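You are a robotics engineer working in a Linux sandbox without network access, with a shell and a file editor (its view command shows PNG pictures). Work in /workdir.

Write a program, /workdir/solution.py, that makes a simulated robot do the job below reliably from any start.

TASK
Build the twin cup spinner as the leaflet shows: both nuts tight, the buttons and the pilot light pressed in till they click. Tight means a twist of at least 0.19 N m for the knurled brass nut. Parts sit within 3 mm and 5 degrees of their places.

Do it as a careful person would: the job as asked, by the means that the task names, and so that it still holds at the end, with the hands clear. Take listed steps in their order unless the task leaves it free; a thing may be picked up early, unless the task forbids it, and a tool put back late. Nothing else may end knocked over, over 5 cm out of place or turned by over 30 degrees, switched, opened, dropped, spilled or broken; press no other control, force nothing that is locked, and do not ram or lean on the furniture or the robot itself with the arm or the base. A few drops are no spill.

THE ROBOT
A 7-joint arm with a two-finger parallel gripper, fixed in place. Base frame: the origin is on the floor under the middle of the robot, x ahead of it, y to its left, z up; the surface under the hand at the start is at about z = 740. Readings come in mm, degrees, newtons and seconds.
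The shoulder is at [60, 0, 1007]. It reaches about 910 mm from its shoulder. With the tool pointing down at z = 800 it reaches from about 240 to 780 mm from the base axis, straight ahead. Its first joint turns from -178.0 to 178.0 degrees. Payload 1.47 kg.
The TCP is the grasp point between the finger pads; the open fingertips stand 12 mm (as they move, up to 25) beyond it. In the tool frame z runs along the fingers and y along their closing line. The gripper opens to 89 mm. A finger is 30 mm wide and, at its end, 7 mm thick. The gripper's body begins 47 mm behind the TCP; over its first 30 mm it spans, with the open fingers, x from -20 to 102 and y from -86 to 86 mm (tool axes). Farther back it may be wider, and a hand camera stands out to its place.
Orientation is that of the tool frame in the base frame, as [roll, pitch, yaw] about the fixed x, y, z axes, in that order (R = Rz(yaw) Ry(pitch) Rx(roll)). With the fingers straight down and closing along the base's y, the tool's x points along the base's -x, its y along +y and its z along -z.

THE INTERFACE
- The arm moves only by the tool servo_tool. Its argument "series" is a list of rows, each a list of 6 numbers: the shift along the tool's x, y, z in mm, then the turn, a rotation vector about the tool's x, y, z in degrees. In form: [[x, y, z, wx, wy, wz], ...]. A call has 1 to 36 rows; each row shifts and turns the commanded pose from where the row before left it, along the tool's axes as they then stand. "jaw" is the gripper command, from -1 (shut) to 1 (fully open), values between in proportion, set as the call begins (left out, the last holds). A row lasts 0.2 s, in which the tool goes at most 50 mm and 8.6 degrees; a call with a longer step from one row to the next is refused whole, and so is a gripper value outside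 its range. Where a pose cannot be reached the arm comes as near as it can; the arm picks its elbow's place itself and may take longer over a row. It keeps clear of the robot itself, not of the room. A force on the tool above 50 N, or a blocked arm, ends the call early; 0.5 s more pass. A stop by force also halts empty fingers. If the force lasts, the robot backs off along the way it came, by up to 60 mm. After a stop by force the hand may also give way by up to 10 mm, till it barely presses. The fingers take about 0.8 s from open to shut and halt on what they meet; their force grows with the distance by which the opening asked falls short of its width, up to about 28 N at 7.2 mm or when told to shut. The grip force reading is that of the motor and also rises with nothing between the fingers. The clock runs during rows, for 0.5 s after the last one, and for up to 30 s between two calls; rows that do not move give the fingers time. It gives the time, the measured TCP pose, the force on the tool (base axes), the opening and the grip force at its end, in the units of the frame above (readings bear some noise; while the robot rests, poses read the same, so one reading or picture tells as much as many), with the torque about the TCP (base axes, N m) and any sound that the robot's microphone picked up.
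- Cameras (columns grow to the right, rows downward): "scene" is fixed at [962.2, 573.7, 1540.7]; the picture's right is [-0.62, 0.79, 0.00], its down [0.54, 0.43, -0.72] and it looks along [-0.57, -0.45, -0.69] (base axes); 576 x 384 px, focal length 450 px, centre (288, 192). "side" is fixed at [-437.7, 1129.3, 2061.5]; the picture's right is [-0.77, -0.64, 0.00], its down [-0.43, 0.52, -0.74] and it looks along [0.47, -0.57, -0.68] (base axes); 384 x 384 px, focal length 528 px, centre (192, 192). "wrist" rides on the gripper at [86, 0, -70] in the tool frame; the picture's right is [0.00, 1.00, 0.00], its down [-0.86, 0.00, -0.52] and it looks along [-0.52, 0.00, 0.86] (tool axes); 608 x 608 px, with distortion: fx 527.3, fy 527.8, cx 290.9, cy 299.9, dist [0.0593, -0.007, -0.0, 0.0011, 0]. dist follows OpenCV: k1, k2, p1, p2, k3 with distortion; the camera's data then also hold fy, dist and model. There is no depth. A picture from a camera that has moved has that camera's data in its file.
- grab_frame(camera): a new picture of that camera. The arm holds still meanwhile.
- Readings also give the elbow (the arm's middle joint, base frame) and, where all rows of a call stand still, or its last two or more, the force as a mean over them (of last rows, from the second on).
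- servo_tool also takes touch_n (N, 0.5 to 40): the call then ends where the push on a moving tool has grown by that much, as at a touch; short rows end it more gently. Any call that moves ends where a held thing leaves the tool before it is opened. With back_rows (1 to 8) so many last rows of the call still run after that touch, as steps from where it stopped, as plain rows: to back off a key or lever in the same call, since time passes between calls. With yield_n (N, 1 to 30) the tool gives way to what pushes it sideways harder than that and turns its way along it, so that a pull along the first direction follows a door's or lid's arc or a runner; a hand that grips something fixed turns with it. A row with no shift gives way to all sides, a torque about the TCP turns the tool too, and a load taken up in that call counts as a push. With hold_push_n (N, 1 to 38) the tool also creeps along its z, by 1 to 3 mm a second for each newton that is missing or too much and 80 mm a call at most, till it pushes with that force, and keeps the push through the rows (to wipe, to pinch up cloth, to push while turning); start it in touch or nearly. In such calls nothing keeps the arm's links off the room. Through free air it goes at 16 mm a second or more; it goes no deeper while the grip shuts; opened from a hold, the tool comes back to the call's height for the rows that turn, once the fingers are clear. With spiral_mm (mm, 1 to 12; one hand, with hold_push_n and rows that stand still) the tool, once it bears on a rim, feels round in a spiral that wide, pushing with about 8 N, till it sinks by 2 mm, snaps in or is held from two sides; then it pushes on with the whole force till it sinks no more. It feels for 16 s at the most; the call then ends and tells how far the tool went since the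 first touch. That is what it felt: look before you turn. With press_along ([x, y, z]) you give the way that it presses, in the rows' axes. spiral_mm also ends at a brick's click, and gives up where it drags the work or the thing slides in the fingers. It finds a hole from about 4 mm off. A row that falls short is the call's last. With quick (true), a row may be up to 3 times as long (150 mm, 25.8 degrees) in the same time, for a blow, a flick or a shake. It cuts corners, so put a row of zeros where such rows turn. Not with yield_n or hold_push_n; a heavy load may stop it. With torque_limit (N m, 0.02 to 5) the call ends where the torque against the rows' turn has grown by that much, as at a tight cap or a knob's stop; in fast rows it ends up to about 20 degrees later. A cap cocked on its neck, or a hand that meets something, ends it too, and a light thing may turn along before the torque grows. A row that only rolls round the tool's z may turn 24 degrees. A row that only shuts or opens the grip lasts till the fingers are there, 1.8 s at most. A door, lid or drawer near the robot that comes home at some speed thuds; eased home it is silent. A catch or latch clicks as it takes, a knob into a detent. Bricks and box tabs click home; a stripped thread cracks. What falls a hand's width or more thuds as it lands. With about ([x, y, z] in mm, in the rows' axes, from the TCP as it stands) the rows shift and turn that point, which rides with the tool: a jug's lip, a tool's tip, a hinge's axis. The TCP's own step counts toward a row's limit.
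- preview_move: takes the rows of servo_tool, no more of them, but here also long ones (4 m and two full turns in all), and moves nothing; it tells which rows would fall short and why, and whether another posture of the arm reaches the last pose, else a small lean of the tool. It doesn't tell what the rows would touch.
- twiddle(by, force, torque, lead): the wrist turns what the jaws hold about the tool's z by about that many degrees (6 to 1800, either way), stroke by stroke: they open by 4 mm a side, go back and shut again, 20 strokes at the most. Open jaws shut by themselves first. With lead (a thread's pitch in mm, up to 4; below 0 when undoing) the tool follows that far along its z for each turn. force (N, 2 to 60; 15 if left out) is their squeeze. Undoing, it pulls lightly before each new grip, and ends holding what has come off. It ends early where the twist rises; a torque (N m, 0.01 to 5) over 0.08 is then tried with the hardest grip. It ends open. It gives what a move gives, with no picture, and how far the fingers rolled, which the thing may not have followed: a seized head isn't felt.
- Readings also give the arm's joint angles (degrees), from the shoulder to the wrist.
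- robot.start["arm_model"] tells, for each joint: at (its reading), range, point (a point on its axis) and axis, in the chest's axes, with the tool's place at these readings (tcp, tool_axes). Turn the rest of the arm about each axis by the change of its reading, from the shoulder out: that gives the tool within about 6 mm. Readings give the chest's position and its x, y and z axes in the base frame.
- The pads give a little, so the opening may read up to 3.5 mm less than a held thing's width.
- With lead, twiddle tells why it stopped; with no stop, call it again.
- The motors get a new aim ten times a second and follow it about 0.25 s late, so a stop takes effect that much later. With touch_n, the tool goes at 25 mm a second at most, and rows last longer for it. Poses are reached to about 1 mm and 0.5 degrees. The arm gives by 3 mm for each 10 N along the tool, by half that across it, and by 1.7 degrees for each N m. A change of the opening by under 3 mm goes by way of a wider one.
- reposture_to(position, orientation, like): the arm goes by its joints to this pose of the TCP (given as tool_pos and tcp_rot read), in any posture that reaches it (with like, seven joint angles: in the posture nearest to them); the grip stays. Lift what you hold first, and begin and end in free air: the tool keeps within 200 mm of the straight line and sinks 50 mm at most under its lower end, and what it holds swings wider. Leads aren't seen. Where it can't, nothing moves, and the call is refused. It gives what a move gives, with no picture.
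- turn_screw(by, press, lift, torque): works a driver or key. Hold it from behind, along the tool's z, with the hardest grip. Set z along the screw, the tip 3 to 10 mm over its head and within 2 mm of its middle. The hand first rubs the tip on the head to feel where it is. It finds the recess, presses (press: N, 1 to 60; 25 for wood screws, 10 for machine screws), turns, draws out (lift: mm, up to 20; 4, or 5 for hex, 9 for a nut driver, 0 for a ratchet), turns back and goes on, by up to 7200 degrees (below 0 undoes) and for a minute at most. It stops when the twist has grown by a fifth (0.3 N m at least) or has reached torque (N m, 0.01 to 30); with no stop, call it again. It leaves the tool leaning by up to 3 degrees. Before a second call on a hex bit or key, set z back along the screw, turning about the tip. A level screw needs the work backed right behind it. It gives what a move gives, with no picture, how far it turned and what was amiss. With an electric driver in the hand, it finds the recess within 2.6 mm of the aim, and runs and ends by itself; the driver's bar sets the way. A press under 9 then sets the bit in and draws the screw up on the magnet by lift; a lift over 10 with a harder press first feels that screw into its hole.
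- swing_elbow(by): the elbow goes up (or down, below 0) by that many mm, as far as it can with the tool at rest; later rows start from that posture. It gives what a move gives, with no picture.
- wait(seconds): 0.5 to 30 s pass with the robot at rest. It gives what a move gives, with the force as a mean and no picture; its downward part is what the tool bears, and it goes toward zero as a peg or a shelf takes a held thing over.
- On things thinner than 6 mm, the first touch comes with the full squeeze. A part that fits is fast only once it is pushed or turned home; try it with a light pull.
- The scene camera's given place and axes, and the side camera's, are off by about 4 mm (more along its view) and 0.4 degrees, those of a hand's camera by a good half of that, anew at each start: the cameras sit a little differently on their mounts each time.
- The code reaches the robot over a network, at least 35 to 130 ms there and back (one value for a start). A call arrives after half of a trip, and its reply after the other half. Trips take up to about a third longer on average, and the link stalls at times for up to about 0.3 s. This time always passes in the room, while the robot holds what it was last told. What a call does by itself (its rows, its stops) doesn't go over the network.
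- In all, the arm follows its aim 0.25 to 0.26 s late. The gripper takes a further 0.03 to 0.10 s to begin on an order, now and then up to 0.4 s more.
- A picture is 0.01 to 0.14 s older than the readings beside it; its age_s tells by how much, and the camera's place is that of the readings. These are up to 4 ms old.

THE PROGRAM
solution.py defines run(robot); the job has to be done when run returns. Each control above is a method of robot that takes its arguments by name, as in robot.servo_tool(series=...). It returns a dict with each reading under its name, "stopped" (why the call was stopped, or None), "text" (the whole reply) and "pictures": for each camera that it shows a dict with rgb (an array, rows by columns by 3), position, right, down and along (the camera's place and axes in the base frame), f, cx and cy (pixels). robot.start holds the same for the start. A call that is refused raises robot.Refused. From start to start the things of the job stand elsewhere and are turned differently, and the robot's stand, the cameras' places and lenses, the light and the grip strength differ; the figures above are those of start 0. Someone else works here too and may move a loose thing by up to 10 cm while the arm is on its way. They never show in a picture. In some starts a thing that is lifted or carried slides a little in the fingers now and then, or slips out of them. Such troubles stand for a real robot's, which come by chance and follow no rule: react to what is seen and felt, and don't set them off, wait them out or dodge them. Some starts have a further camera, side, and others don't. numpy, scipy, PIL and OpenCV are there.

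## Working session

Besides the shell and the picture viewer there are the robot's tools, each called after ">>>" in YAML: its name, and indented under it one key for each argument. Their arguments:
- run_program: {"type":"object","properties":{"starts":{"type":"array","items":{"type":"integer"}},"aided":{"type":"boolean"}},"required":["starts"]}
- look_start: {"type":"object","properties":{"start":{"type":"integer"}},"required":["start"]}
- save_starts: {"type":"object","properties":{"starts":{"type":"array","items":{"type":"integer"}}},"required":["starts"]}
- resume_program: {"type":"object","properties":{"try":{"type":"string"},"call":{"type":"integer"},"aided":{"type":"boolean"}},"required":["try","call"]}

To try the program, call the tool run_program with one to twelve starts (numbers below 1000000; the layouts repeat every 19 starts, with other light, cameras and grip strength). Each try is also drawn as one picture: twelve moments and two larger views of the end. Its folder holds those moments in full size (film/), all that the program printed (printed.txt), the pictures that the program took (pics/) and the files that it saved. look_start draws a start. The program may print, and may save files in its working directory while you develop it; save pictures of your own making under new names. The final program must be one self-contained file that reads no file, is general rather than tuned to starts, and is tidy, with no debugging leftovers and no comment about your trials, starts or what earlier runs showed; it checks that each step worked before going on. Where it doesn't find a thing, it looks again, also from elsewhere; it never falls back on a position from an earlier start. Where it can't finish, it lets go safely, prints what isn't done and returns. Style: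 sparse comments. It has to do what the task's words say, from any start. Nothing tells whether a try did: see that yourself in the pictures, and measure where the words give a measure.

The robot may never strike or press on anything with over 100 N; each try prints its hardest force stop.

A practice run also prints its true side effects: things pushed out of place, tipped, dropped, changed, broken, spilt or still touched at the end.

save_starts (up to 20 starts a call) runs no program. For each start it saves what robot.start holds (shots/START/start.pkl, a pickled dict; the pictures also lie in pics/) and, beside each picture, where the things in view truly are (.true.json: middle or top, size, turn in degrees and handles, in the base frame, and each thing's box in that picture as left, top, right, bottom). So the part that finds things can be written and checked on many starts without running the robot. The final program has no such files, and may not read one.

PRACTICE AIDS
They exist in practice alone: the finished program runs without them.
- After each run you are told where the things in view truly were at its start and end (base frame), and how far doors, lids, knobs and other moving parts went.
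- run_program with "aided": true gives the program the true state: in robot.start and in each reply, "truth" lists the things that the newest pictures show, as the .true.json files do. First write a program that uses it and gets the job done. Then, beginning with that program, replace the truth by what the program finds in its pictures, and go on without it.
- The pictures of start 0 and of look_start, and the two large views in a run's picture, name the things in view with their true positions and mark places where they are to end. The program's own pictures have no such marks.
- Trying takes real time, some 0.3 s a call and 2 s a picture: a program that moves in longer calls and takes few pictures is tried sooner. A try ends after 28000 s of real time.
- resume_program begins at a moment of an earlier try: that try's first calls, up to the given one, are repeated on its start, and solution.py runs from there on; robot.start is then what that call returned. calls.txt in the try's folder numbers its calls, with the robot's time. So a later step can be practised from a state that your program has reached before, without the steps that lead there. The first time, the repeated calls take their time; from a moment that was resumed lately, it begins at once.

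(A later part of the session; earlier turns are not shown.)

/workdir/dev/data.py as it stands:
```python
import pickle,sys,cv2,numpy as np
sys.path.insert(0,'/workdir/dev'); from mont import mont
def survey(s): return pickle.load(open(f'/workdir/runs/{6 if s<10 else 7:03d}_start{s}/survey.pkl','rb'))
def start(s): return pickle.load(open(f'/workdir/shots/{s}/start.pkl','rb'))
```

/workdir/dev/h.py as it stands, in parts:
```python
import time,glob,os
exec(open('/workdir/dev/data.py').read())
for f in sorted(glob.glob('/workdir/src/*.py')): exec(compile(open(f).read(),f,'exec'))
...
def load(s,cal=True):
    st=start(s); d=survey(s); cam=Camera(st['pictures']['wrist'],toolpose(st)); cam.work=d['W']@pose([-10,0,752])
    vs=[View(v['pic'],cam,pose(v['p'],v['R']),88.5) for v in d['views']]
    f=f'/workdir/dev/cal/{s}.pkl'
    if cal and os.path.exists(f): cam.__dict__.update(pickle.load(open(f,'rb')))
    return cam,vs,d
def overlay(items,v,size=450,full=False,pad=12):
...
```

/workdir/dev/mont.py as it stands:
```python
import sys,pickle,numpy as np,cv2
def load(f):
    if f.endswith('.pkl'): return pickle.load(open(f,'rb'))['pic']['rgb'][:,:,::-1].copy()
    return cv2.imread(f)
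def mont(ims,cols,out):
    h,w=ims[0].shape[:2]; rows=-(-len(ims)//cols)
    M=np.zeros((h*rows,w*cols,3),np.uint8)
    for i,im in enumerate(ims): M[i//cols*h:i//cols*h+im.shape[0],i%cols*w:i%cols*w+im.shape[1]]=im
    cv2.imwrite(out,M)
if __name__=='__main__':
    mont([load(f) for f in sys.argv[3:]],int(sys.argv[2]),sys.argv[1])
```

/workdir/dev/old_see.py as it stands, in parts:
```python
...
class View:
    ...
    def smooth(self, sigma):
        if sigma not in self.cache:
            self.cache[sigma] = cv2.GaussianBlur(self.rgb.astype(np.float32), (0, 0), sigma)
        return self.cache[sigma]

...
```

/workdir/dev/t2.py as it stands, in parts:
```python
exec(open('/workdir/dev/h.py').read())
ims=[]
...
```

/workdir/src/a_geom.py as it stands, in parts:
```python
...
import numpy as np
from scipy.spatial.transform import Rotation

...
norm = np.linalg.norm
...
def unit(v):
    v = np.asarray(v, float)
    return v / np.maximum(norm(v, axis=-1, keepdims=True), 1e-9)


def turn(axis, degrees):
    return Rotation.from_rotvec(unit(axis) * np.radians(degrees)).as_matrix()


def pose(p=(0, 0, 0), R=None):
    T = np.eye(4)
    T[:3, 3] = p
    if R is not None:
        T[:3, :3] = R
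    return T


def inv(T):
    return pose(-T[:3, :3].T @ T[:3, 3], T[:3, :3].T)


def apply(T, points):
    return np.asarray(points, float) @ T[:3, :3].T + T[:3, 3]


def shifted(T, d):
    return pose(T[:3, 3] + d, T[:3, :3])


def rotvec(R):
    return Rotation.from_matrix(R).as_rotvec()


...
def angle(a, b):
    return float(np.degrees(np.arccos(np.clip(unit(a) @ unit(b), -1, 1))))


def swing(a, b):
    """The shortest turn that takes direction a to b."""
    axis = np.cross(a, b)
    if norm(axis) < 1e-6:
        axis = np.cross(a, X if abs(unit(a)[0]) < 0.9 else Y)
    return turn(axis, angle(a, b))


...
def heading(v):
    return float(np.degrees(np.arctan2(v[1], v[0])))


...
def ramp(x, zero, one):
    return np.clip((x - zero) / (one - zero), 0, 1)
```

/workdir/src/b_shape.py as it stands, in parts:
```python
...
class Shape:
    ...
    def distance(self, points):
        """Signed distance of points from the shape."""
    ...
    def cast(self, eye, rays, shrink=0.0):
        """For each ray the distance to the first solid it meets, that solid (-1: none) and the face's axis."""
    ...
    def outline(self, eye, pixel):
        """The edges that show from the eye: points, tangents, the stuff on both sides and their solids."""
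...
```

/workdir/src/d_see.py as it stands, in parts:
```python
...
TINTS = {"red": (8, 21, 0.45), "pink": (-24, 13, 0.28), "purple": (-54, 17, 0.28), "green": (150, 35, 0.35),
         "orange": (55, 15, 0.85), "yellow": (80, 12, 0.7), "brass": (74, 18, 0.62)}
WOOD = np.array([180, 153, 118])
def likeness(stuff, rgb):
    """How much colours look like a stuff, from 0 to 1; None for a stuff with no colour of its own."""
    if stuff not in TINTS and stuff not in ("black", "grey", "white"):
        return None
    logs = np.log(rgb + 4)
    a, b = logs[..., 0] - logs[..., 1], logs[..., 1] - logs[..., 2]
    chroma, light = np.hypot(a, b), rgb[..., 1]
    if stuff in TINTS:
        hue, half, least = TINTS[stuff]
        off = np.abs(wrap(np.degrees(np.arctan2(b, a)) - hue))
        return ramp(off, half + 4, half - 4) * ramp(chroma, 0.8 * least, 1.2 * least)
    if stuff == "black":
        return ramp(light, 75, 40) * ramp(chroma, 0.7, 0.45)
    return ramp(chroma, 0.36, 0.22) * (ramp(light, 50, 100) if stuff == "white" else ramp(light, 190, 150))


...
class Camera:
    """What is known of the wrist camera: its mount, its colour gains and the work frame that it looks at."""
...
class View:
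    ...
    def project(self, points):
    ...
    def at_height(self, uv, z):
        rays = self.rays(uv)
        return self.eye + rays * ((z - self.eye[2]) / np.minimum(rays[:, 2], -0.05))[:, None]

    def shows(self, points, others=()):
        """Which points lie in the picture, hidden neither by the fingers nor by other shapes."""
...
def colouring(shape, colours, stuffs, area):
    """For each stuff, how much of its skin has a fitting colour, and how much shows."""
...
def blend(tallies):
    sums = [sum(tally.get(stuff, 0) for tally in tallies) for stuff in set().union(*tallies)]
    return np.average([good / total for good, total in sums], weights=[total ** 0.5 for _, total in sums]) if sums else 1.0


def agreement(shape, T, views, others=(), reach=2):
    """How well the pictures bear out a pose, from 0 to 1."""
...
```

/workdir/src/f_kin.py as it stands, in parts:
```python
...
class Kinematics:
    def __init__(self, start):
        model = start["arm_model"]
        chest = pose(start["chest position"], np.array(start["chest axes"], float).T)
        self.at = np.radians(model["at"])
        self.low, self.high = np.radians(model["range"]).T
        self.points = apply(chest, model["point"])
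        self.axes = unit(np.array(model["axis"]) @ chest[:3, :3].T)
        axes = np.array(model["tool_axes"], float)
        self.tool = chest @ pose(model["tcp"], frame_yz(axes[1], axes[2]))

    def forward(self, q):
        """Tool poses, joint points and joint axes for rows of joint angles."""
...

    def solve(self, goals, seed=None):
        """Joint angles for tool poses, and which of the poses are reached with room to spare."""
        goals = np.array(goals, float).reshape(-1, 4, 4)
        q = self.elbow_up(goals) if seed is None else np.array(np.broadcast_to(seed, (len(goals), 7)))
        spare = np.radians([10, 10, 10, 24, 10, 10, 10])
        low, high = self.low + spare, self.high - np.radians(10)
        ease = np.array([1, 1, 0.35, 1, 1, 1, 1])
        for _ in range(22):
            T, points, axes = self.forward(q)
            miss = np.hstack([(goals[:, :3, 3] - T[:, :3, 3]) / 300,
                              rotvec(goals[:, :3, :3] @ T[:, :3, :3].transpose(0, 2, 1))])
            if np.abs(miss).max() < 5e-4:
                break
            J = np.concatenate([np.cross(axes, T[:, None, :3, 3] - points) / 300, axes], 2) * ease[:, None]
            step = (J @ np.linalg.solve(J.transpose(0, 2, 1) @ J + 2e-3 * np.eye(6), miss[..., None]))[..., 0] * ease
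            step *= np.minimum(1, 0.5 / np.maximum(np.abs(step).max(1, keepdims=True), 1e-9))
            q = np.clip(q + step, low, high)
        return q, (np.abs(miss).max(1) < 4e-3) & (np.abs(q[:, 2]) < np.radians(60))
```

View /workdir/pics/m1.png

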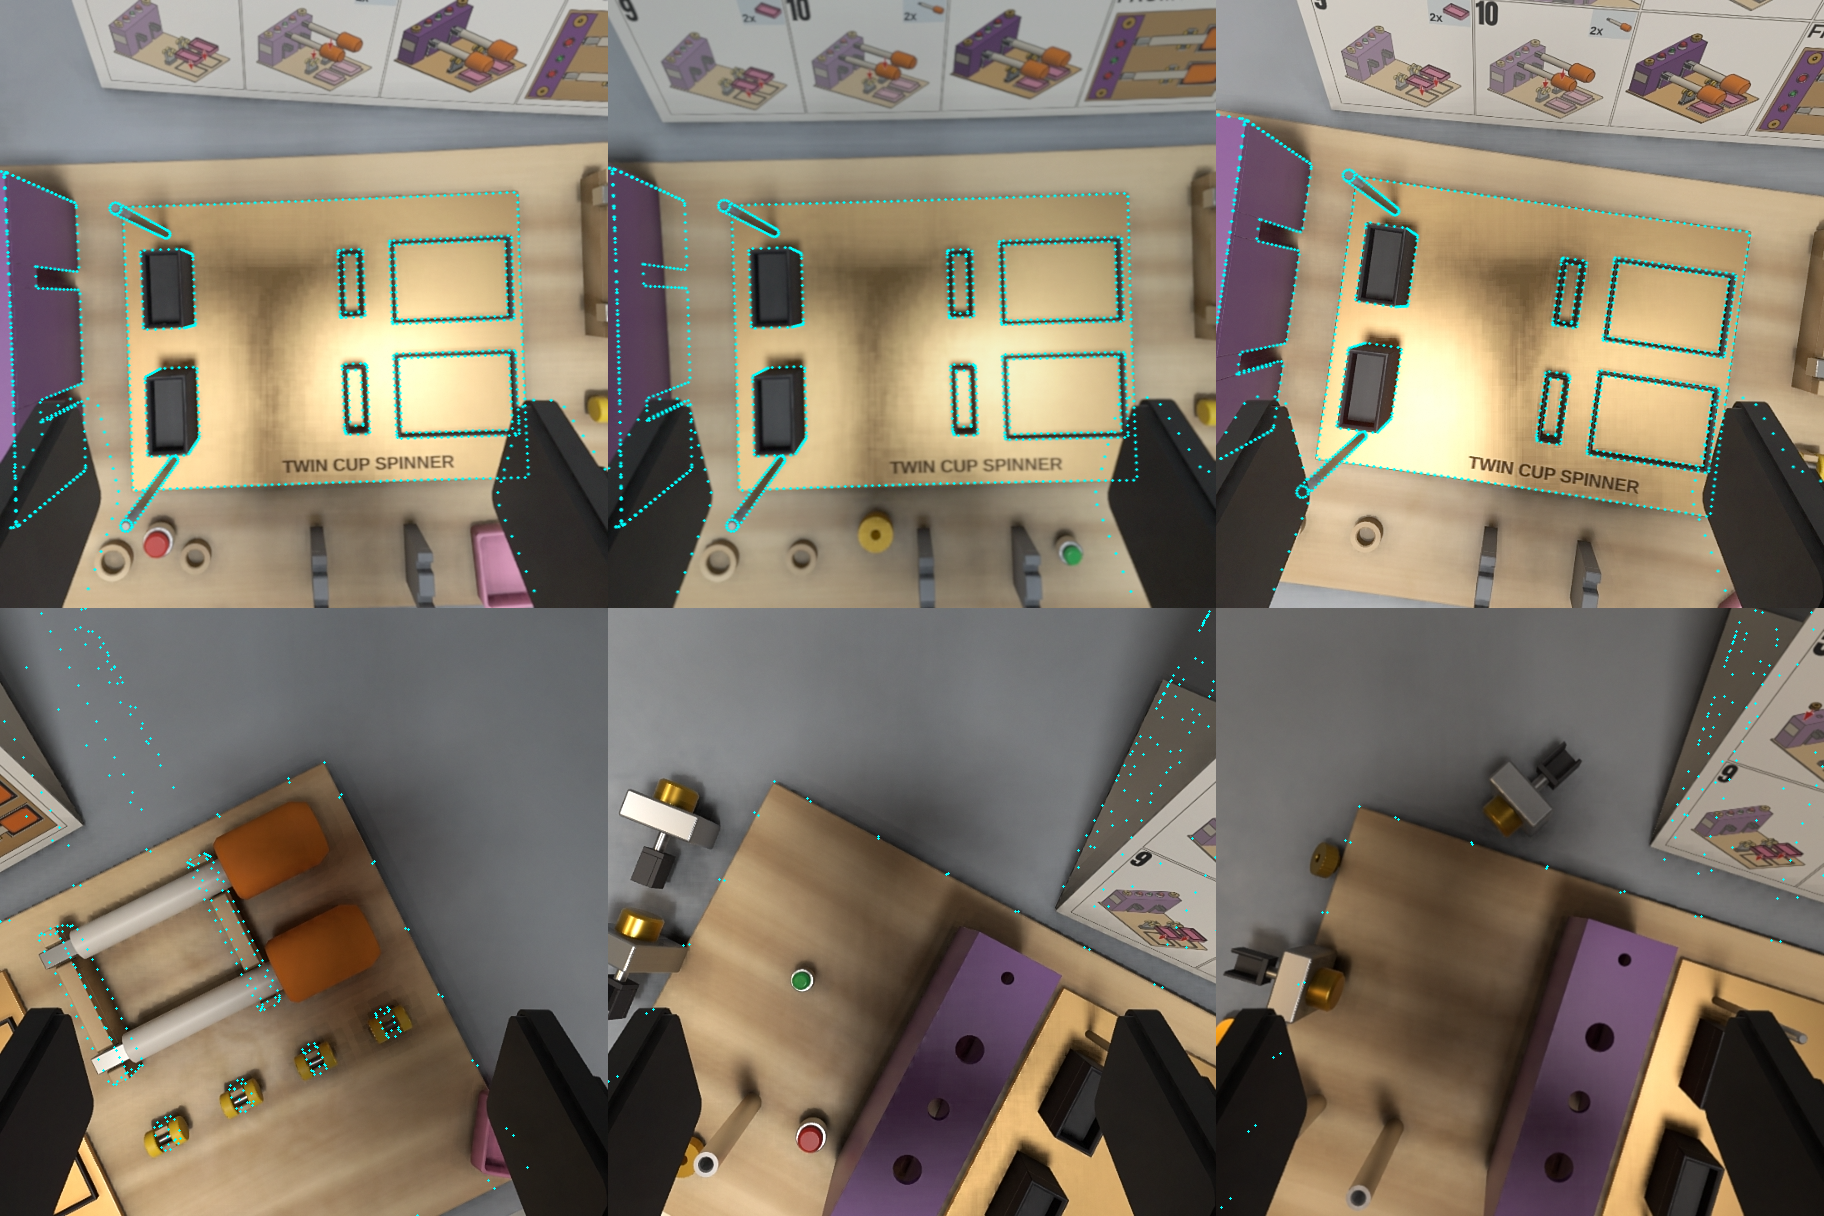

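```bash
cd /workdir && cat > src/e_kinds.py <<'E'
# ---------------------------------------------------------------- kinds of parts

SPIN = [turn(Z, a) for a in range(0, 360, 15)]
SAME, HALF, QUARTERS, FLIP = SPIN[:1], SPIN[::12], SPIN[::6], turn(X, 180)
SPIN_AND_FLIP = SPIN + [FLIP @ S for S in SPIN]


class Kind:
    """turns leave a part the same and lookalikes nearly so; rests point up when it lies still, the first as built."""

    def __init__(self, name, shape, turns, rests, grips, marks=(), lookalikes=(), flat_top=False):
        self.name, self.shape, self.turns, self.rests, self.grips = name, shape, np.array(turns), unit(rests), grips
        self.marks, self.lookalikes, self.flat_top = marks, lookalikes, flat_top
        self.round = len(turns) >= len(SPIN)

    @functools.cached_property
    def attitudes(self):
        if self.round or self.shape.radius > 100:
            ups = [turn(Y, a) @ Z for a in range(0, 181, 30)]
        else:
            ups = [unit(up) for up in itertools.product((0, 1, -1), repeat=3) if any(up)]
        distinct = {}
        for R in (S @ swing(up, Z) for up in ups for S in SPIN):
            distinct.setdefault(min(map(tuple, np.round(R @ self.turns + 1e-4, 2).reshape(-1, 9).tolist())), R)
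        return list(distinct.values())

    def nearest(self, T, goal):
        """The pose that equals T by symmetry and is turned most like the goal."""
        R = T[:3, :3] @ self.turns
        R = R[(R * goal[:3, :3]).sum((1, 2)).argmax()]
        return pose(T[:3, 3], swing(goal[:3, 2], R[:, 2]) @ goal[:3, :3] if self.round else R)

    def apart(self, T, goal):
        R = self.nearest(T, goal)[:3, :3] @ goal[:3, :3].T
        return norm(T[:3, 3] - goal[:3, 3]), np.degrees(norm(rotvec(R)))


motor = Kind("motor", MOTOR, SAME, [Z, Y, -Y, X, -Z], [], marks=("brass", "black"),
             lookalikes=[turn(X, a) for a in (90, 180, 270)])
tube = Kind("spacer tube", TUBE, SPIN_AND_FLIP, [Z, X], [], flat_top=True)
hood = Kind("hood", HOOD, SAME, [Z, -X, X, -Z, Y, -Y], [], flat_top=True, lookalikes=[turn(Z, 180), FLIP, turn(Y, 180)])
nut = Kind("nut", NUT, SPIN, [Z, X, -Z], [], marks=("brass",), lookalikes=[FLIP], flat_top=True)
button = Kind("button", BUTTON, SPIN, [Z, X, -Z], [], marks=("red", "black"))
pilot = Kind("pilot light", PILOT, SPIN, [Z, X, -Z], [], marks=("green", "black"))
post = Kind("roller post", POST, HALF, [Z, X, Y, -Z], [], flat_top=True, lookalikes=[turn(X, a) for a in (90, 180, 270)])
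roller = Kind("roller", ROLLER, SPIN_AND_FLIP, [X, Z], [], marks=("yellow",))
pan = Kind("drip pan", PAN, HALF, [Z, X, -Z], [], marks=("pink",), lookalikes=[FLIP], flat_top=True)
foam_arm = Kind("foam arm", FOAM_ARM, QUARTERS, [X], [], marks=("orange",), lookalikes=[turn(Z, a) for a in (30, 60)])


E
cat > src/g_bench.py <<'E'
# ---------------------------------------------------------------- the bench

class Relief:
    """Heights over the work frame, one for each square millimetre."""
    CORNER = np.array([-450, -750])

    def __init__(self, z=None):
        self.z = np.full((950, 1600), TABLE, np.float32) if z is None else z

    def plus(self, things):
        z = self.z.copy()
        for shape, T in things:
            cloud = apply(T, shape.cloud)[:, :2] - self.CORNER
            (i, j), (k, l) = np.clip([cloud.min(0) - 4, cloud.max(0) + 5], 0, z.shape).astype(int)
            if k > i and l > j:
                z[i:k, j:l] = np.maximum(z[i:k, j:l], self.top(shape, T.tobytes(), i, j, k, l))
        return Relief(z)

    @staticmethod
    @functools.lru_cache(80)
    def top(shape, T, i, j, k, l):
        back, far = inv(np.frombuffer(T).reshape(4, 4)), 1e5
        cells = np.mgrid[i:k, j:l, 0:1].reshape(3, -1).T + np.r_[Relief.CORNER, 0.0]
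        eye = cells.mean(0) + far * Z
        rays = unit(cells - eye)
        depth = [shape.cast(apply(back, eye), some @ back[:3, :3].T)[0] for some in np.array_split(rays, len(rays) // 20000 + 1)]
        return (far + np.concatenate(depth) * rays[:, 2]).reshape(k - i, l - j).astype(np.float32)

    def grown(self, margin):
        size = 2 * margin + 1
        kernel = cv2.getStructuringElement(cv2.MORPH_ELLIPSE if margin < 7 else cv2.MORPH_RECT, (size, size))
        return Relief(cv2.dilate(self.z, kernel))

    def under(self, points):
        cell = np.clip(np.rint(points[..., :2]).astype(int) - self.CORNER, 0, np.array(self.z.shape) - 1)
        return self.z[cell[..., 0], cell[..., 1]]

    def room(self, points):
        """How far the points could sink before they touch."""
        return (points[..., 2] - self.under(points)).min(-1)


def on_table(p):
    return -245 < p[0] < 400 and -620 < p[1] < 700


def blobs(view, stuff):
    """Middles and areas, in pixels, of the patches of a colour."""
    mask = likeness(stuff, view.smooth[::2, ::2] * view.camera.gain) > 0.5
    mask = cv2.morphologyEx(mask.astype(np.uint8), cv2.MORPH_OPEN, np.ones((2, 2)))
    found = {}
    for gap in (3, 13) if stuff == "yellow" else (3,):
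        _, _, stats, middles = cv2.connectedComponentsWithStats(cv2.morphologyEx(mask, cv2.MORPH_CLOSE, np.ones((gap, gap))))
        found.update({tuple(np.round(2 * m - 1)): 4 * row[4] for m, row in zip(middles[1:], stats[1:]) if row[4] > 8})
    return [(np.array(middle), area) for middle, area in found.items()]


class Search:
    """Looks for parts of one kind in some pictures, among things whose places are known."""

    def __init__(self, kind, views, others, ground):
        self.kind, self.shape, self.views, self.others, self.ground = kind, kind.shape, views, list(others), ground
        self.found = []

    def landed(self, T, ray):
        """The pose slid along a line of sight till it rests on something."""
        cloud = apply(T, self.shape.cloud[::3])
        first = T[:3, 3] + ray * (TABLE - cloud[:, 2].min()) / ray[2]
        shift = first - T[:3, 3]
        for _ in range(2):
            shift = shift - ray * min(self.ground.room(cloud + shift), 0) / ray[2]
        return shifted(T, shift)

    def by_colour(self, view, stuff, middle, pixels):
        shape, ray = self.shape, view.rays(middle)[0]
        spot = view.at_height(middle, 5)[0]
        size = pixels * (norm(spot - view.eye) / view.focal[0]) ** 2 * (ray @ view.T[:3, 2]) ** 3
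        whole = (shape.stuff[shape.skin_of] == stuff).sum() * (1.6 * shape.pitch) ** 2
        taken = self.others + [(shape, T) for score, T in self.found if score > 0.6]
        if not (on_table(spot) and 0.03 < size / whole < 1.1 and view.shows(view.at_height(middle, 7), taken)[0]):
            return []
        guesses = []
        for R in self.kind.attitudes:
            points, stuffs, area = facing(shape, pose(spot, R), view)
            mark = stuffs == stuff
            if 0.4 < area[mark].sum() / size < 4:
                T = self.landed(pose(2 * spot - np.average(points[mark], 0, area[mark]), R), ray)
                colours = view.colours(view.project(points + T[:3, 3] - spot))
                cover = min(1, area[mark].sum() / size * (norm(spot - view.eye) / norm(T[:3, 3] - view.eye)) ** 2)
                guesses.append((cover * blend([colouring(shape, colours, stuffs, area)]), T))
        return best(guesses, 30)

    def by_top(self, view, up):
        """Slides the outline of the part's top over the picture, rectified at that height."""
        shape, R = self.shape, swing(up, Z)
        points, tangents = (a @ R.T for a in shape.outline(400 * up, 1 / view.focal[0])[:2])
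        level = np.median(points[:, 2])
        points, tangents = (a[np.abs(points[:, 2] - level) < 12] for a in (points, tangents))
        height = level - (shape.cloud @ up).min() - 3
        n = 400 if shape.radius < 45 else 256 if shape.radius < 60 else 200
        step = 1.3 * (view.eye[2] - height) / n
        cells = np.mgrid[0:n, 0:n, 0:1][..., 0].transpose(1, 2, 0) - np.array([n / 2, n / 2, 0])
        plane = view.at_height(view.size / 2, height)[0] + step * cells
        uv = view.project(plane)
        image = cv2.GaussianBlur(view.colours(uv), (0, 0), 0.6)
        slope = cv2.Sobel(image, -1, 0, 1) + 1j * cv2.Sobel(image, -1, 1, 0)
        field = (slope ** 2).sum(2) * ((uv > 2) & (uv < view.size - 3)).all(2)
        spectrum = fft2(field / (np.abs(field) + (0.25 * (image[..., 1] + 40)) ** 2))
        spectrum *= np.exp(-14 * np.add.outer(fftfreq(n) ** 2, fftfreq(n) ** 2)).astype(np.float32)
        same = sum(angle(S @ up, up) < 1 for S in self.kind.turns)
        count = 1 if same > 4 else int(2.2 * norm(points[:, :2], axis=1).max() / step / same)
        top, yaws = np.zeros((n, n), np.float32), np.zeros((n, n))
        for yaw in np.arange(count) * 360 / same / count:
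            template = np.zeros((n, n), np.complex64)
            i, j = np.rint((points @ turn(Z, yaw).T)[:, :2] / step).astype(int).T % n
            template[i, j] = -(tangents @ turn(Z, yaw).T @ (1, 1j, 0)) ** 2
            score = ifft2(spectrum * fft2(template).conj()).real
            yaws[score > top], top = yaw, np.maximum(top, score)
        peaks = np.argwhere((top == cv2.dilate(top, np.ones((15, 15)))) & (top > 0))
        return [pose(plane[i, j] - level * Z, turn(Z, yaws[i, j]) @ R)
                for i, j in best([(top[i, j], (i, j)) for i, j in peaks], 5)]

    def rating(self, T):
        cloud = apply(T, self.shape.cloud)
        if not on_table(T[:3, 3]) or any(norm(T[:3, 3] - at[:3, 3]) < shape.radius + self.shape.radius
                                         and np.mean(shape.distance(apply(inv(at), cloud[::4])) < -1.5) > 0.12
                                         for shape, at in self.others):
            return 0.0
        floating = max(0, self.ground.room(cloud) - 2)
        return agreement(self.shape, T, self.facing(T), self.others) / (1 + (floating / 12) ** 2)

    def facing(self, T):
        return [view for view in self.views if view.shows(apply(T, self.shape.edge[::5])).mean() > 0.3]

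    def try_out(self, view, guesses, count):
        rough = [(agreement(self.shape, T, [view], self.others, 5), T) for T in guesses if on_table(T[:3, 3])]
        for T in best([guess for guess in rough if guess[0] > 0.15], count):
            T = fit(self.shape, T, [view], (6, 6, 2, 6, 6, 15), (8, 4), self.others)
            T = fit(self.shape, T, self.facing(T) or [view], (4, 4, 5, 10, 10, 10), (6, 3, 2), self.others)
            self.found.append((self.rating(T), T))

    def distinct(self, least):
        kept = []
        for score, T in sorted(self.found, key=lambda row: -row[0]):
            cloud = apply(T, self.shape.cloud[::3])
            if score > least and all(np.mean(self.shape.distance(apply(inv(at), cloud)) < 1) < 0.08 for _, at in kept):
                kept.append((score, T))
        return kept

    def run(self, count):
        for stuff in self.kind.marks:
            patches = [(-norm(middle - view.size * (0.5, 0.42)), (view, stuff, middle, pixels))
                       for view in self.views for middle, pixels in blobs(view, stuff)]
            for patch in best(patches, 150):
                if len(self.distinct(0.55)) < count:
                    self.try_out(patch[0], self.by_colour(*patch), 6)
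        for up in self.kind.rests if self.kind.flat_top else ():
            if len(self.distinct(0.55)) < count:
                for view in (view for view in self.views if angle(view.T[:3, 2], -Z) < 28):
                    guesses = [self.landed(T, unit(T[:3, 3] - view.eye)) for T in self.by_top(view, up)]
                    self.try_out(view, guesses, 3)
        return self.distinct(0.05)[:count + 1]


E
cat >> src/a_geom.py <<'E'
def best(scored, count):
    return [item for _, item in sorted(scored, key=lambda row: -row[0])[:count]]


E
sed -i 's/^from scipy.spatial.transform import Rotation/from scipy.fft import fft2, fftfreq, ifft2\nfrom scipy.spatial.transform import Rotation/' src/a_geom.py
cat > dev/t3.py <<'E'
exec(open('/workdir/dev/h.py').read())
FIX=[(PLATE,np.eye(4)),(FURNITURE,np.eye(4))]
t=time.time(); ground=Relief().plus(FIX); print('relief',time.time()-t)
only=os.environ.get('K')
for s in map(int,sys.argv[1:]):
    cam,vs,d=load(s); others=list(FIX); ims=[]; line=f'{s}:'
    for kind,n in((hood,1),(foam_arm,2),(pan,2),(motor,2),(roller,4),(tube,2),(post,2),(nut,2),(button,2),(pilot,1)):
        if only and kind.name.split()[-1] not in only: continue
        t=time.time(); S=Search(kind,vs,others,ground); f=S.run(n)
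        tr=[apply(inv(cam.work),x['centre']) for x in d['truth'] if x['name'].endswith(kind.name)]
        line+=f' {kind.name.split()[-1]}['+' '.join(('|' if i==n else '')+f'{sc:.2f}'[1:]+(f'({min(norm(T[:3,3]-c) for c in tr):.0f})' if tr and i<n and kind is not nut else '') for i,(sc,T) in enumerate(f))+f']{time.time()-t:.0f}s'
        for sc,T in f[:n]:
            others.append((kind.shape,T))
            if kind not in(roller,foam_arm,tube,post):
                v=min(vs,key=lambda v:norm(v.project(T[:3,3])-[300,260])); im=overlay([(kind.shape,T)],v,200); cv2.putText(im,f'{s} {sc:.2f} t{angle(T[:3,2],Z):.0f}',(2,12),0,.45,(255,255,255)); ims.append(im)
    print(line,flush=True)
    if ims: mont(ims,10,f'/workdir/pics/det{s}.png')
E
export OMP_NUM_THREADS=1 OPENBLAS_NUM_THREADS=1; python3 dev/t3.py 0 4 & python3 dev/t3.py 16 17; wait
```

```text
relief 1.0162112712860107
0: hood[.65(1)]3s arm[.62(1) .61(1)]1s pan[.69(1) .67(2)]1s motor[.51(1) .41(2) |.36]34s roller[.55(1) .52(1) .51(1) .51(1) |.34]12s tube[.85(0) .84(0) |.53]1s post[.80(0) .62(0) |.18]1s nut[.85 .78]1s button[.76 .74]2s light[.31 |.26]18s
relief 1.0306339263916016
16: hood[.77(1)]2s arm[.68(2) .65(1)]1s pan[.72(1) .66(2)]1s motor[.49(3) .34(3) |.31]49s roller[.55(1) .53(1) .52(1) .51(1) |.34]13s tube[.87(1) .85(1) |.36]1s post[.78(2) .64(1) |.23]1s nut[.88 .46]4s button[.80 .77]2s light[.71]1s
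4: hood[.66(2)]2s arm[.67(2) .66(1)]1s pan[.64(2) .57(3)]1s motor[.50(2) .46(1) |.29]45s roller[.57(1) .56(2) .56(2) .50(2) |.44]14s tube[.90(1) .88(1) |.39]2s post[.75(2) .61(1) |.36]2s nut[.89 .79]1s button[.85 .79]1s light[.72]1s
17: hood[.63(1)]2s arm[.61(1) .60(1)]1s pan[.67(1) .66(2)]1s motor[.59(3) .55(1) |.36]43s roller[.53(1) .52(0) .51(1) .50(1) |.33]13s tube[.87(1) .85(1) |.35]2s post[.60(1) .53(211) |.34]7s nut[.85 .36]4s button[.80 .78 |.33]9s light[.75]1s
```

```bash
cd /workdir && python3 dev/mont.py pics/m1.png 1 pics/det0.png pics/det4.png pics/det16.png pics/det17.png
```

```text
(no output)
```

View /workdir/pics/m1.png

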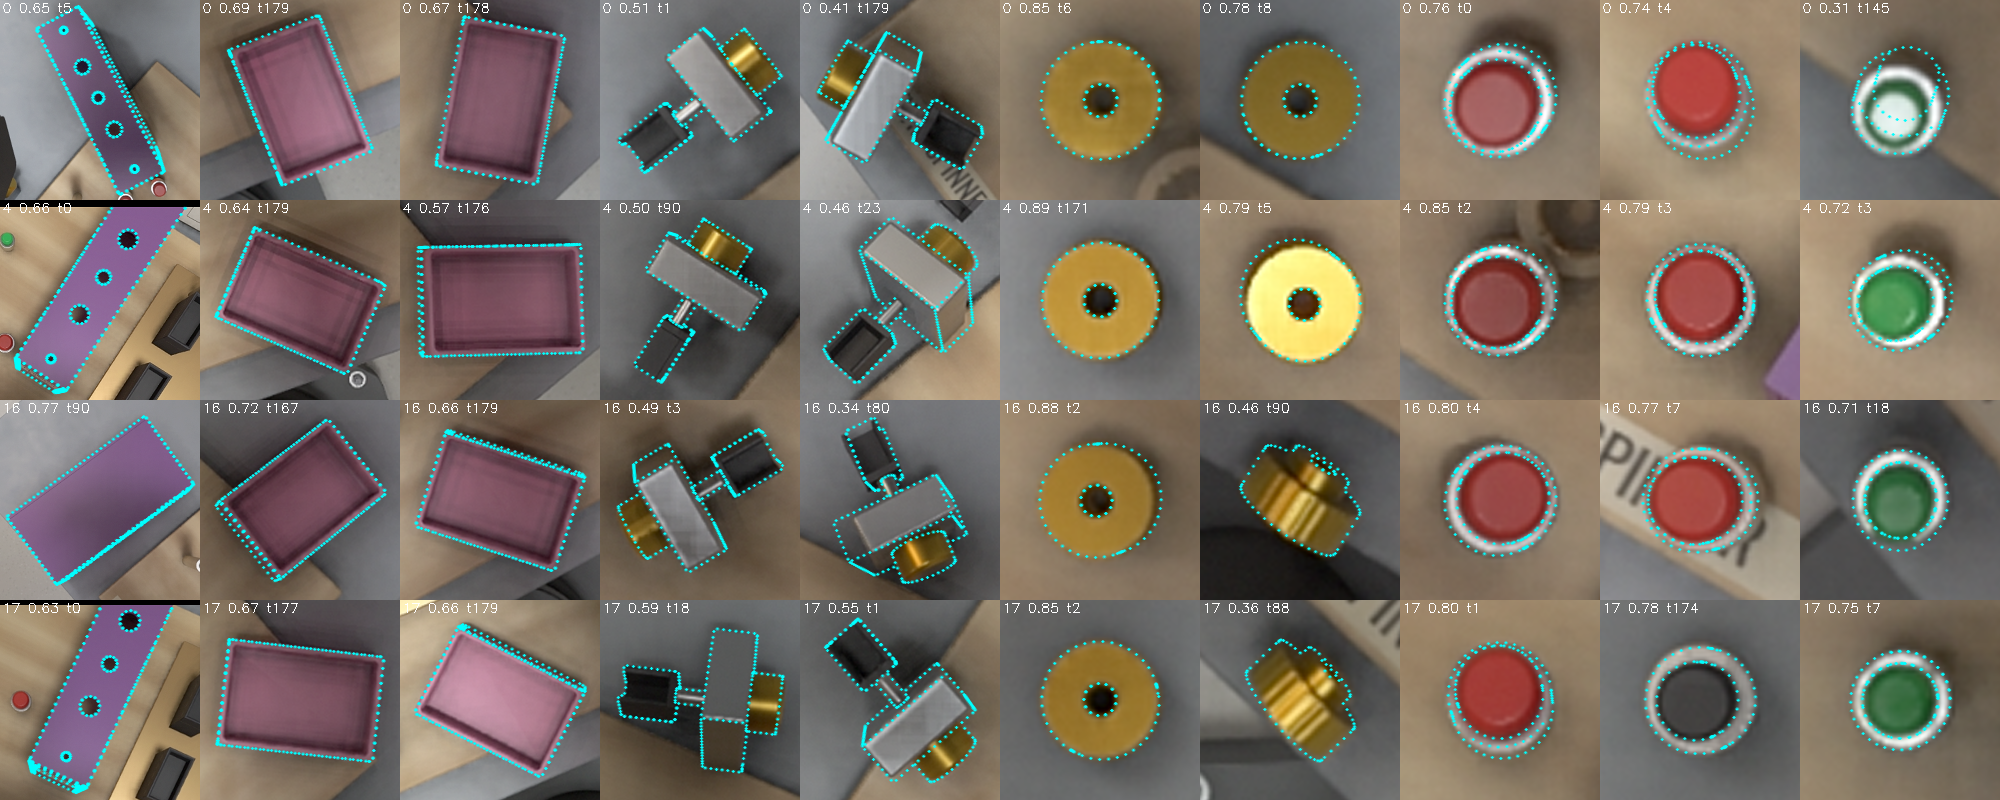

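```bash
cd /workdir && cat > dev/t4.py <<'E'
exec(open('/workdir/dev/h.py').read())
FIX=[(PLATE,np.eye(4)),(FURNITURE,np.eye(4))]
from collections import defaultdict
C=defaultdict(list)
for s in range(19):
    cam,vs,d=load(s); Wy=heading(cam.work[:3,0]); items=[]
    for x in d['truth']:
        p=apply(inv(cam.work),x['centre']); R=turn(Z,x['yaw']-Wy); n=x['name']
        sh={'gear motor':MOTOR,'motor hood':HOOD,'drip pan':PAN,'knurled brass nut':NUT,'roller post':POST,'roller':ROLLER,'orange foam arm':FOAM_ARM}.get(n)
        if sh is None: continue
        if sh in(ROLLER,FOAM_ARM): R=turn(X,90)
        elif x['tilt']>1: continue
        items.append((sh,pose(p,R)))
    for sh,T in items+FIX:
        oth=[o for o in items+FIX if o[1] is not T]
        for v in vs:
            if v.shows(apply(T,sh.edge)).mean()<.3 and sh is not FURNITURE: continue
            T1=fit(sh,T,[v],(1,1,.1,.1,.1,1),(4,2),oth) if sh is not FURNITURE else T
            P,st,ar=facing(sh,T1,v); k=v.shows(P,oth)&(ar>.4*(1.6*sh.pitch)**2)
            if not k.any(): continue
            c=v.colours(v.project(P[k]))
            for u in set(st[k]): C[u+('M' if sh is MOTOR else '')].append(c[st[k]==u])
for u,c in C.items():
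    c=np.vstack(c); l=np.log(c+4); a,b=l[:,0]-l[:,1],l[:,1]-l[:,2]; q=[3,10,50,90,97]
    lk=likeness(u.rstrip('M'),c)
    print(f'{u:8s}',len(c),'hue',np.percentile(np.degrees(np.arctan2(b,a)),q).round(),'chroma',np.percentile(np.hypot(a,b),q),'G',np.percentile(c[:,1],q).round(),None if lk is None else lk.mean().round(2),'brass',likeness('brass',c).mean().round(2))
E
export OMP_NUM_THREADS=1 OPENBLAS_NUM_THREADS=1; python3 dev/t4.py
```

```text
steelM   4313 hue [-160. -148.   47.   77.  147.] chroma [0.01 0.01 0.04 0.26 0.35] G [ 52.  68. 134. 226. 274.] None brass 0.01
brassM   1418 hue [68. 72. 76. 78. 79.] chroma [0.43 0.83 1.27 1.56 1.7 ] G [ 43.  50.  73. 153. 237.] 0.95 brass 0.95
blackM   1844 hue [-150. -125.  -25.   56.  107.] chroma [0.01 0.01 0.03 0.08 0.14] G [16. 29. 49. 70. 88.] 0.66 brass 0.0
grey     5198 hue [-153. -141.  -28.   57.   67.] chroma [0.01 0.02 0.06 0.19 0.23] G [ 35.  44.  66. 155. 190.] 0.91 brass 0.0
steel    2829 hue [-121.   51.   67.   98.  127.] chroma [0.01 0.02 0.16 0.61 0.89] G [ 37.  49.  98. 224. 287.] None brass 0.1
yellow   11792 hue [61. 75. 80. 82. 83.] chroma [0.37 0.8  1.19 1.46 1.57] G [ 66.  90. 169. 216. 229.] 0.92 brass 0.93
pink     8974 hue [-27. -26. -24. -20. -11.] chroma [0.36 0.41 0.48 0.66 0.8 ] G [ 30.  45. 113. 170. 181.] 0.96 brass 0.0
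orange   9882 hue [55. 57. 60. 61. 62.] chroma [1.04 1.11 1.18 1.36 1.44] G [ 51.  58. 102. 141. 148.] 0.99 brass 0.88
white    5480 hue [46. 54. 63. 71. 76.] chroma [0.04 0.05 0.06 0.12 0.14] G [113. 144. 208. 246. 261.] 0.99 brass 0.0
hole     402 hue [-34. -31.  -1.  75.  77.] chroma [0.24 0.32 0.74 1.97 2.36] G [ 3.  5. 20. 53. 69.] None brass 0.24
brass    1564 hue [63. 72. 76. 85. 94.] chroma [0.13 0.5  1.04 1.32 1.82] G [ 28.  60. 140. 272. 348.] 0.87 brass 0.87
plate    41335 hue [61. 62. 64. 69. 88.] chroma [0.31 0.39 0.48 0.52 0.54] G [102. 125. 186. 271. 311.] None brass 0.03
black    9711 hue [-117.  -84.   45.   58.   62.] chroma [0.01 0.03 0.14 0.36 0.48] G [15. 32. 56. 70. 78.] 0.53 brass 0.01
wood     1195 hue [38. 55. 59. 63. 64.] chroma [0.23 0.25 0.3  0.36 0.53] G [ 58.  77. 151. 199. 212.] None brass 0.01
purple   6641 hue [-56. -55. -53. -42. -32.] chroma [0.35 0.4  0.54 0.7  0.73] G [ 39.  54.  88. 110. 118.] 0.95 brass 0.0
card     4 hue [64. 64. 67. 77. 79.] chroma [0.05 0.05 0.05 0.16 0.19] G [125. 140. 193. 206. 210.] None brass 0.0
```

```bash
cd /workdir && df -h . | tail -1 && python3 - <<'E'
import re
s=open('src/d_see.py').read()
s=s.replace('"orange": (55, 15, 0.85), "yellow": (80, 12, 0.7), "brass": (74, 18, 0.62)','"orange": (58, 10, 0.8), "yellow": (81, 12, 0.6), "brass": (83, 17, 0.56)')
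s=s.replace('ramp(light, 75, 40)','ramp(light, 100, 60)')
open('src/d_see.py','w').write(s)
s=open('src/f_kin.py').read()
s=s.replace('def solve(self, goals, seed=None):','def solve(self, goals, seed=None, spare=12):')
s=s.replace('''        spare = np.radians([10, 10, 10, 24, 10, 10, 10])
        low, high = self.low + spare, self.high - np.radians(10)
''','''        low, high = self.low + np.radians(spare) * np.array([1, 1, 1, 2.2, 1, 1, 1]), self.high - np.radians(spare)
''')
s=s.rstrip()+'''

    def underside(self, q):
        """Points on the lower side of the forearm and the wrist."""
        T, points, _ = self.forward(q)
        chain = np.concatenate([np.linspace(points[:, 3], points[:, 5], 8, axis=1),
                                np.linspace(points[:, 5], T[:, :3, 3] - 180 * T[:, :3, 2], 3, axis=1)], 1)
        around = 62 * unit([d for d in itertools.product((-1, 0, 1), (-1, 0, 1), (-1, 0)) if any(d)])
        return (chain[:, :, None] + around).reshape(len(q), -1, 3)


class Trouble(Exception):
    """A step went wrong and may be tried anew."""


def between(a, b, share):
    spin = Rotation.from_rotvec(share * rotvec(b[:3, :3] @ a[:3, :3].T)).as_matrix()
    return pose(a[:3, 3] + share * (b[:3, 3] - a[:3, 3]), spin @ a[:3, :3])


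def gap(a, b):
    return norm(b[:3, 3] - a[:3, 3]), np.degrees(norm(rotvec(b[:3, :3] @ a[:3, :3].T)))


def paced(path, step):
    """One pose for each row along a path, easing in and out."""
    lengths = [max(d / step, a / min(8.0, step / 3.5), 1e-6) for d, a in map(gap, path, path[1:])]
    ends, marks = np.r_[0, np.cumsum(lengths)], [0.0]
    while marks[-1] < ends[-1]:
        marks.append(marks[-1] + min(1, 0.25 + 0.5 * np.sqrt(min(marks[-1], ends[-1] - marks[-1]))))
    places = np.interp(np.array(marks[1:]) * ends[-1] / marks[-1], ends, np.arange(len(path))) - 1e-9
    return [between(path[int(at)], path[int(at) + 1], at % 1) for at in places]


class Arm:
    """The robot, moved by poses of the work frame."""

    def __init__(self, robot):
        self.robot, self.reading = robot, robot.start
        self.kinematics = Kinematics(robot.start)
        self.camera = Camera(robot.start["pictures"]["wrist"], self.measured)
        self.commanded = self.measured
        self.opening = 88.0
        self.heard = ""

    @property
    def measured(self):
        return pose(self.reading["tool_pos"], Rotation.from_euler("xyz", self.reading["tcp_rot"], degrees=True).as_matrix())

    @property
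    def tool(self):
        return inv(self.camera.work) @ self.measured

    @property
    def aim(self):
        return inv(self.camera.work) @ self.commanded

    @property
    def joints(self):
        return np.radians(self.reading["joint angles"])

    @property
    def width(self):
        return self.reading["width"]

    def solve(self, poses, **options):
        return self.kinematics.solve(self.camera.work @ np.array(poses), **options)

    def underside(self, q):
        return apply(inv(self.camera.work), self.kinematics.underside(q))

    def call(self, control, **arguments):
        try:
            self.reading = getattr(self.robot, control)(**arguments)
        except self.robot.Refused as refusal:
            raise Trouble(f"{control} was refused: {refusal}")
        self.heard += self.reading["text"]
        return self.reading["stopped"]

    def feel(self, control, **arguments):
        """A call in which the robot finds its own way."""
        stopped = self.call(control, **arguments)
        self.commanded = self.measured
        return stopped

    def rest(self):
        """Lets the arm settle in free air and learns where its command has really put it."""
        self.call("wait", seconds=0.5)
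        off, turned = gap(self.commanded, self.measured)
        self.commanded = between(self.commanded, self.measured, 1 if off > 1.5 or turned > 0.3 else 0.3)

    def follow(self, path, step, **options):
        poses = [self.commanded] + [self.camera.work @ T for T in paced([self.aim, *path], step)]
        for first in range(0, len(poses) - 1, 36):
            some = poses[first:first + 37]
            rows = [inv(a) @ b for a, b in zip(some, some[1:])]
            stopped = self.call("servo_tool", **options,
                                series=[[*D[:3, 3].tolist(), *np.degrees(rotvec(D[:3, :3])).tolist()] for D in rows])
            self.commanded = some[-1]
            if stopped and "as was asked" in stopped:
                way = unit(some[-1][:3, 3] - some[0][:3, 3])
                self.commanded = shifted(some[-1], way * (way @ (self.measured[:3, 3] - some[-1][:3, 3])))
                return True
            if stopped or gap(self.commanded, self.measured)[0] > 15:
                self.commanded = self.measured
                raise Trouble(stopped or "the arm fell short")
        return False

    def move(self, goal, step=20):
        self.follow([goal], step)

    def touch(self, goal, force, step=1.0):
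        """Goes straight toward the goal; tells whether it met something."""
        return self.follow([goal], step, touch_n=force)

    def open(self, width):
        if abs(width - self.opening) > 0.5:
            self.opening = width
            self.call("servo_tool", series=[[0.0] * 6] * 3, jaw=float(np.clip(width / 44 - 1, -1, 1)))

    def reposture(self, goal):
        T = self.camera.work @ goal
        self.call("reposture_to", position=T[:3, 3].tolist(), like=np.degrees(self.solve([goal])[0][0]).tolist(),
                  orientation=Rotation.from_matrix(T[:3, :3]).as_euler("xyz", degrees=True).tolist())
        self.commanded = self.measured if self.reading["stopped"] else T

    def picture(self):
        self.rest()
        return View(self.robot.grab_frame(camera="wrist")["pictures"]["wrist"], self.camera, self.measured, self.width)


'''
open('src/f_kin.py','w').write(s)
exec(open('dev/data.py').read()); st=start(0); print(st['arm_model']); print(st['text'])
E
ls runs/007_start10/pics | head -4; head -5 runs/007_start10/calls.txt | cut -c1-200
```

```text
/dev/vda        252G  1.9G   80G   3% /
{'at': [68.56, -36.77, -35.17, 122.58, -20.17, 88.91, -140.51], 'range': [[-175.0, 175.0], [-116.0, 118.0], [-175.0, 175.0], [-3.0, 181.0], [-175.0, 175.0], [-95.0, 178.0], [-175.0, 175.0]], 'point': [[60.0, 0.0, 0.0], [60.0, 0.0, 0.0], [-4.1, -163.3, 234.7], [36.6, -142.3, 260.4], [318.8, 55.9, 326.6], [318.8, 55.9, 326.6], [377.5, 104.2, 229.6]], 'axis': [[0.0, 0.0, 1.0], [-0.9308, 0.3655, 0.0], [-0.2188, -0.5572, 0.801], [-0.5923, 0.7283, 0.3448], [0.7713, 0.6362, -0.019], [-0.6363, 0.7714, 0.0], [0.0, 0.0, -1.0]], 'slides': [False, False, False, False, False, False, False], 'tcp': [377.5, 104.2, 79.8], 'tool_axes': [[-1.0, -0.0004, 0.0], [-0.0004, 1.0, 0.0],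 [0.0, 0.0, -1.0]]}
time: 0.0
tool_pos: [377.5, 104.4, 1086.8]
tcp_rot: [180.0, 0.0, 180.0]
ft_force: [-0.1, 0.6, -0.3]
ft_torque: [-0.02, -0.03, 0.01]
width: 88.7
grasp_force: 0.0
joint angles: [68.6, -36.8, -35.2, 122.6, -20.2, 88.9, -140.5]
elbow: [34.3, -142.0, 1267.1]
chest position: [-0.1, 0.2, 1006.8]
chest axes: [[1.0, 0.0004, 0.0], [-0.0004, 1.0, 0.0], [0.0, 0.0, 1.0]]
000_scene.json
000_scene.png
000_side.json
000_side.png
1 1.2 s servo_tool
2 4.8 s reposture_to
3 5.8 s wait
4 5.9 s grab_frame
5 7.2 s reposture_to
```

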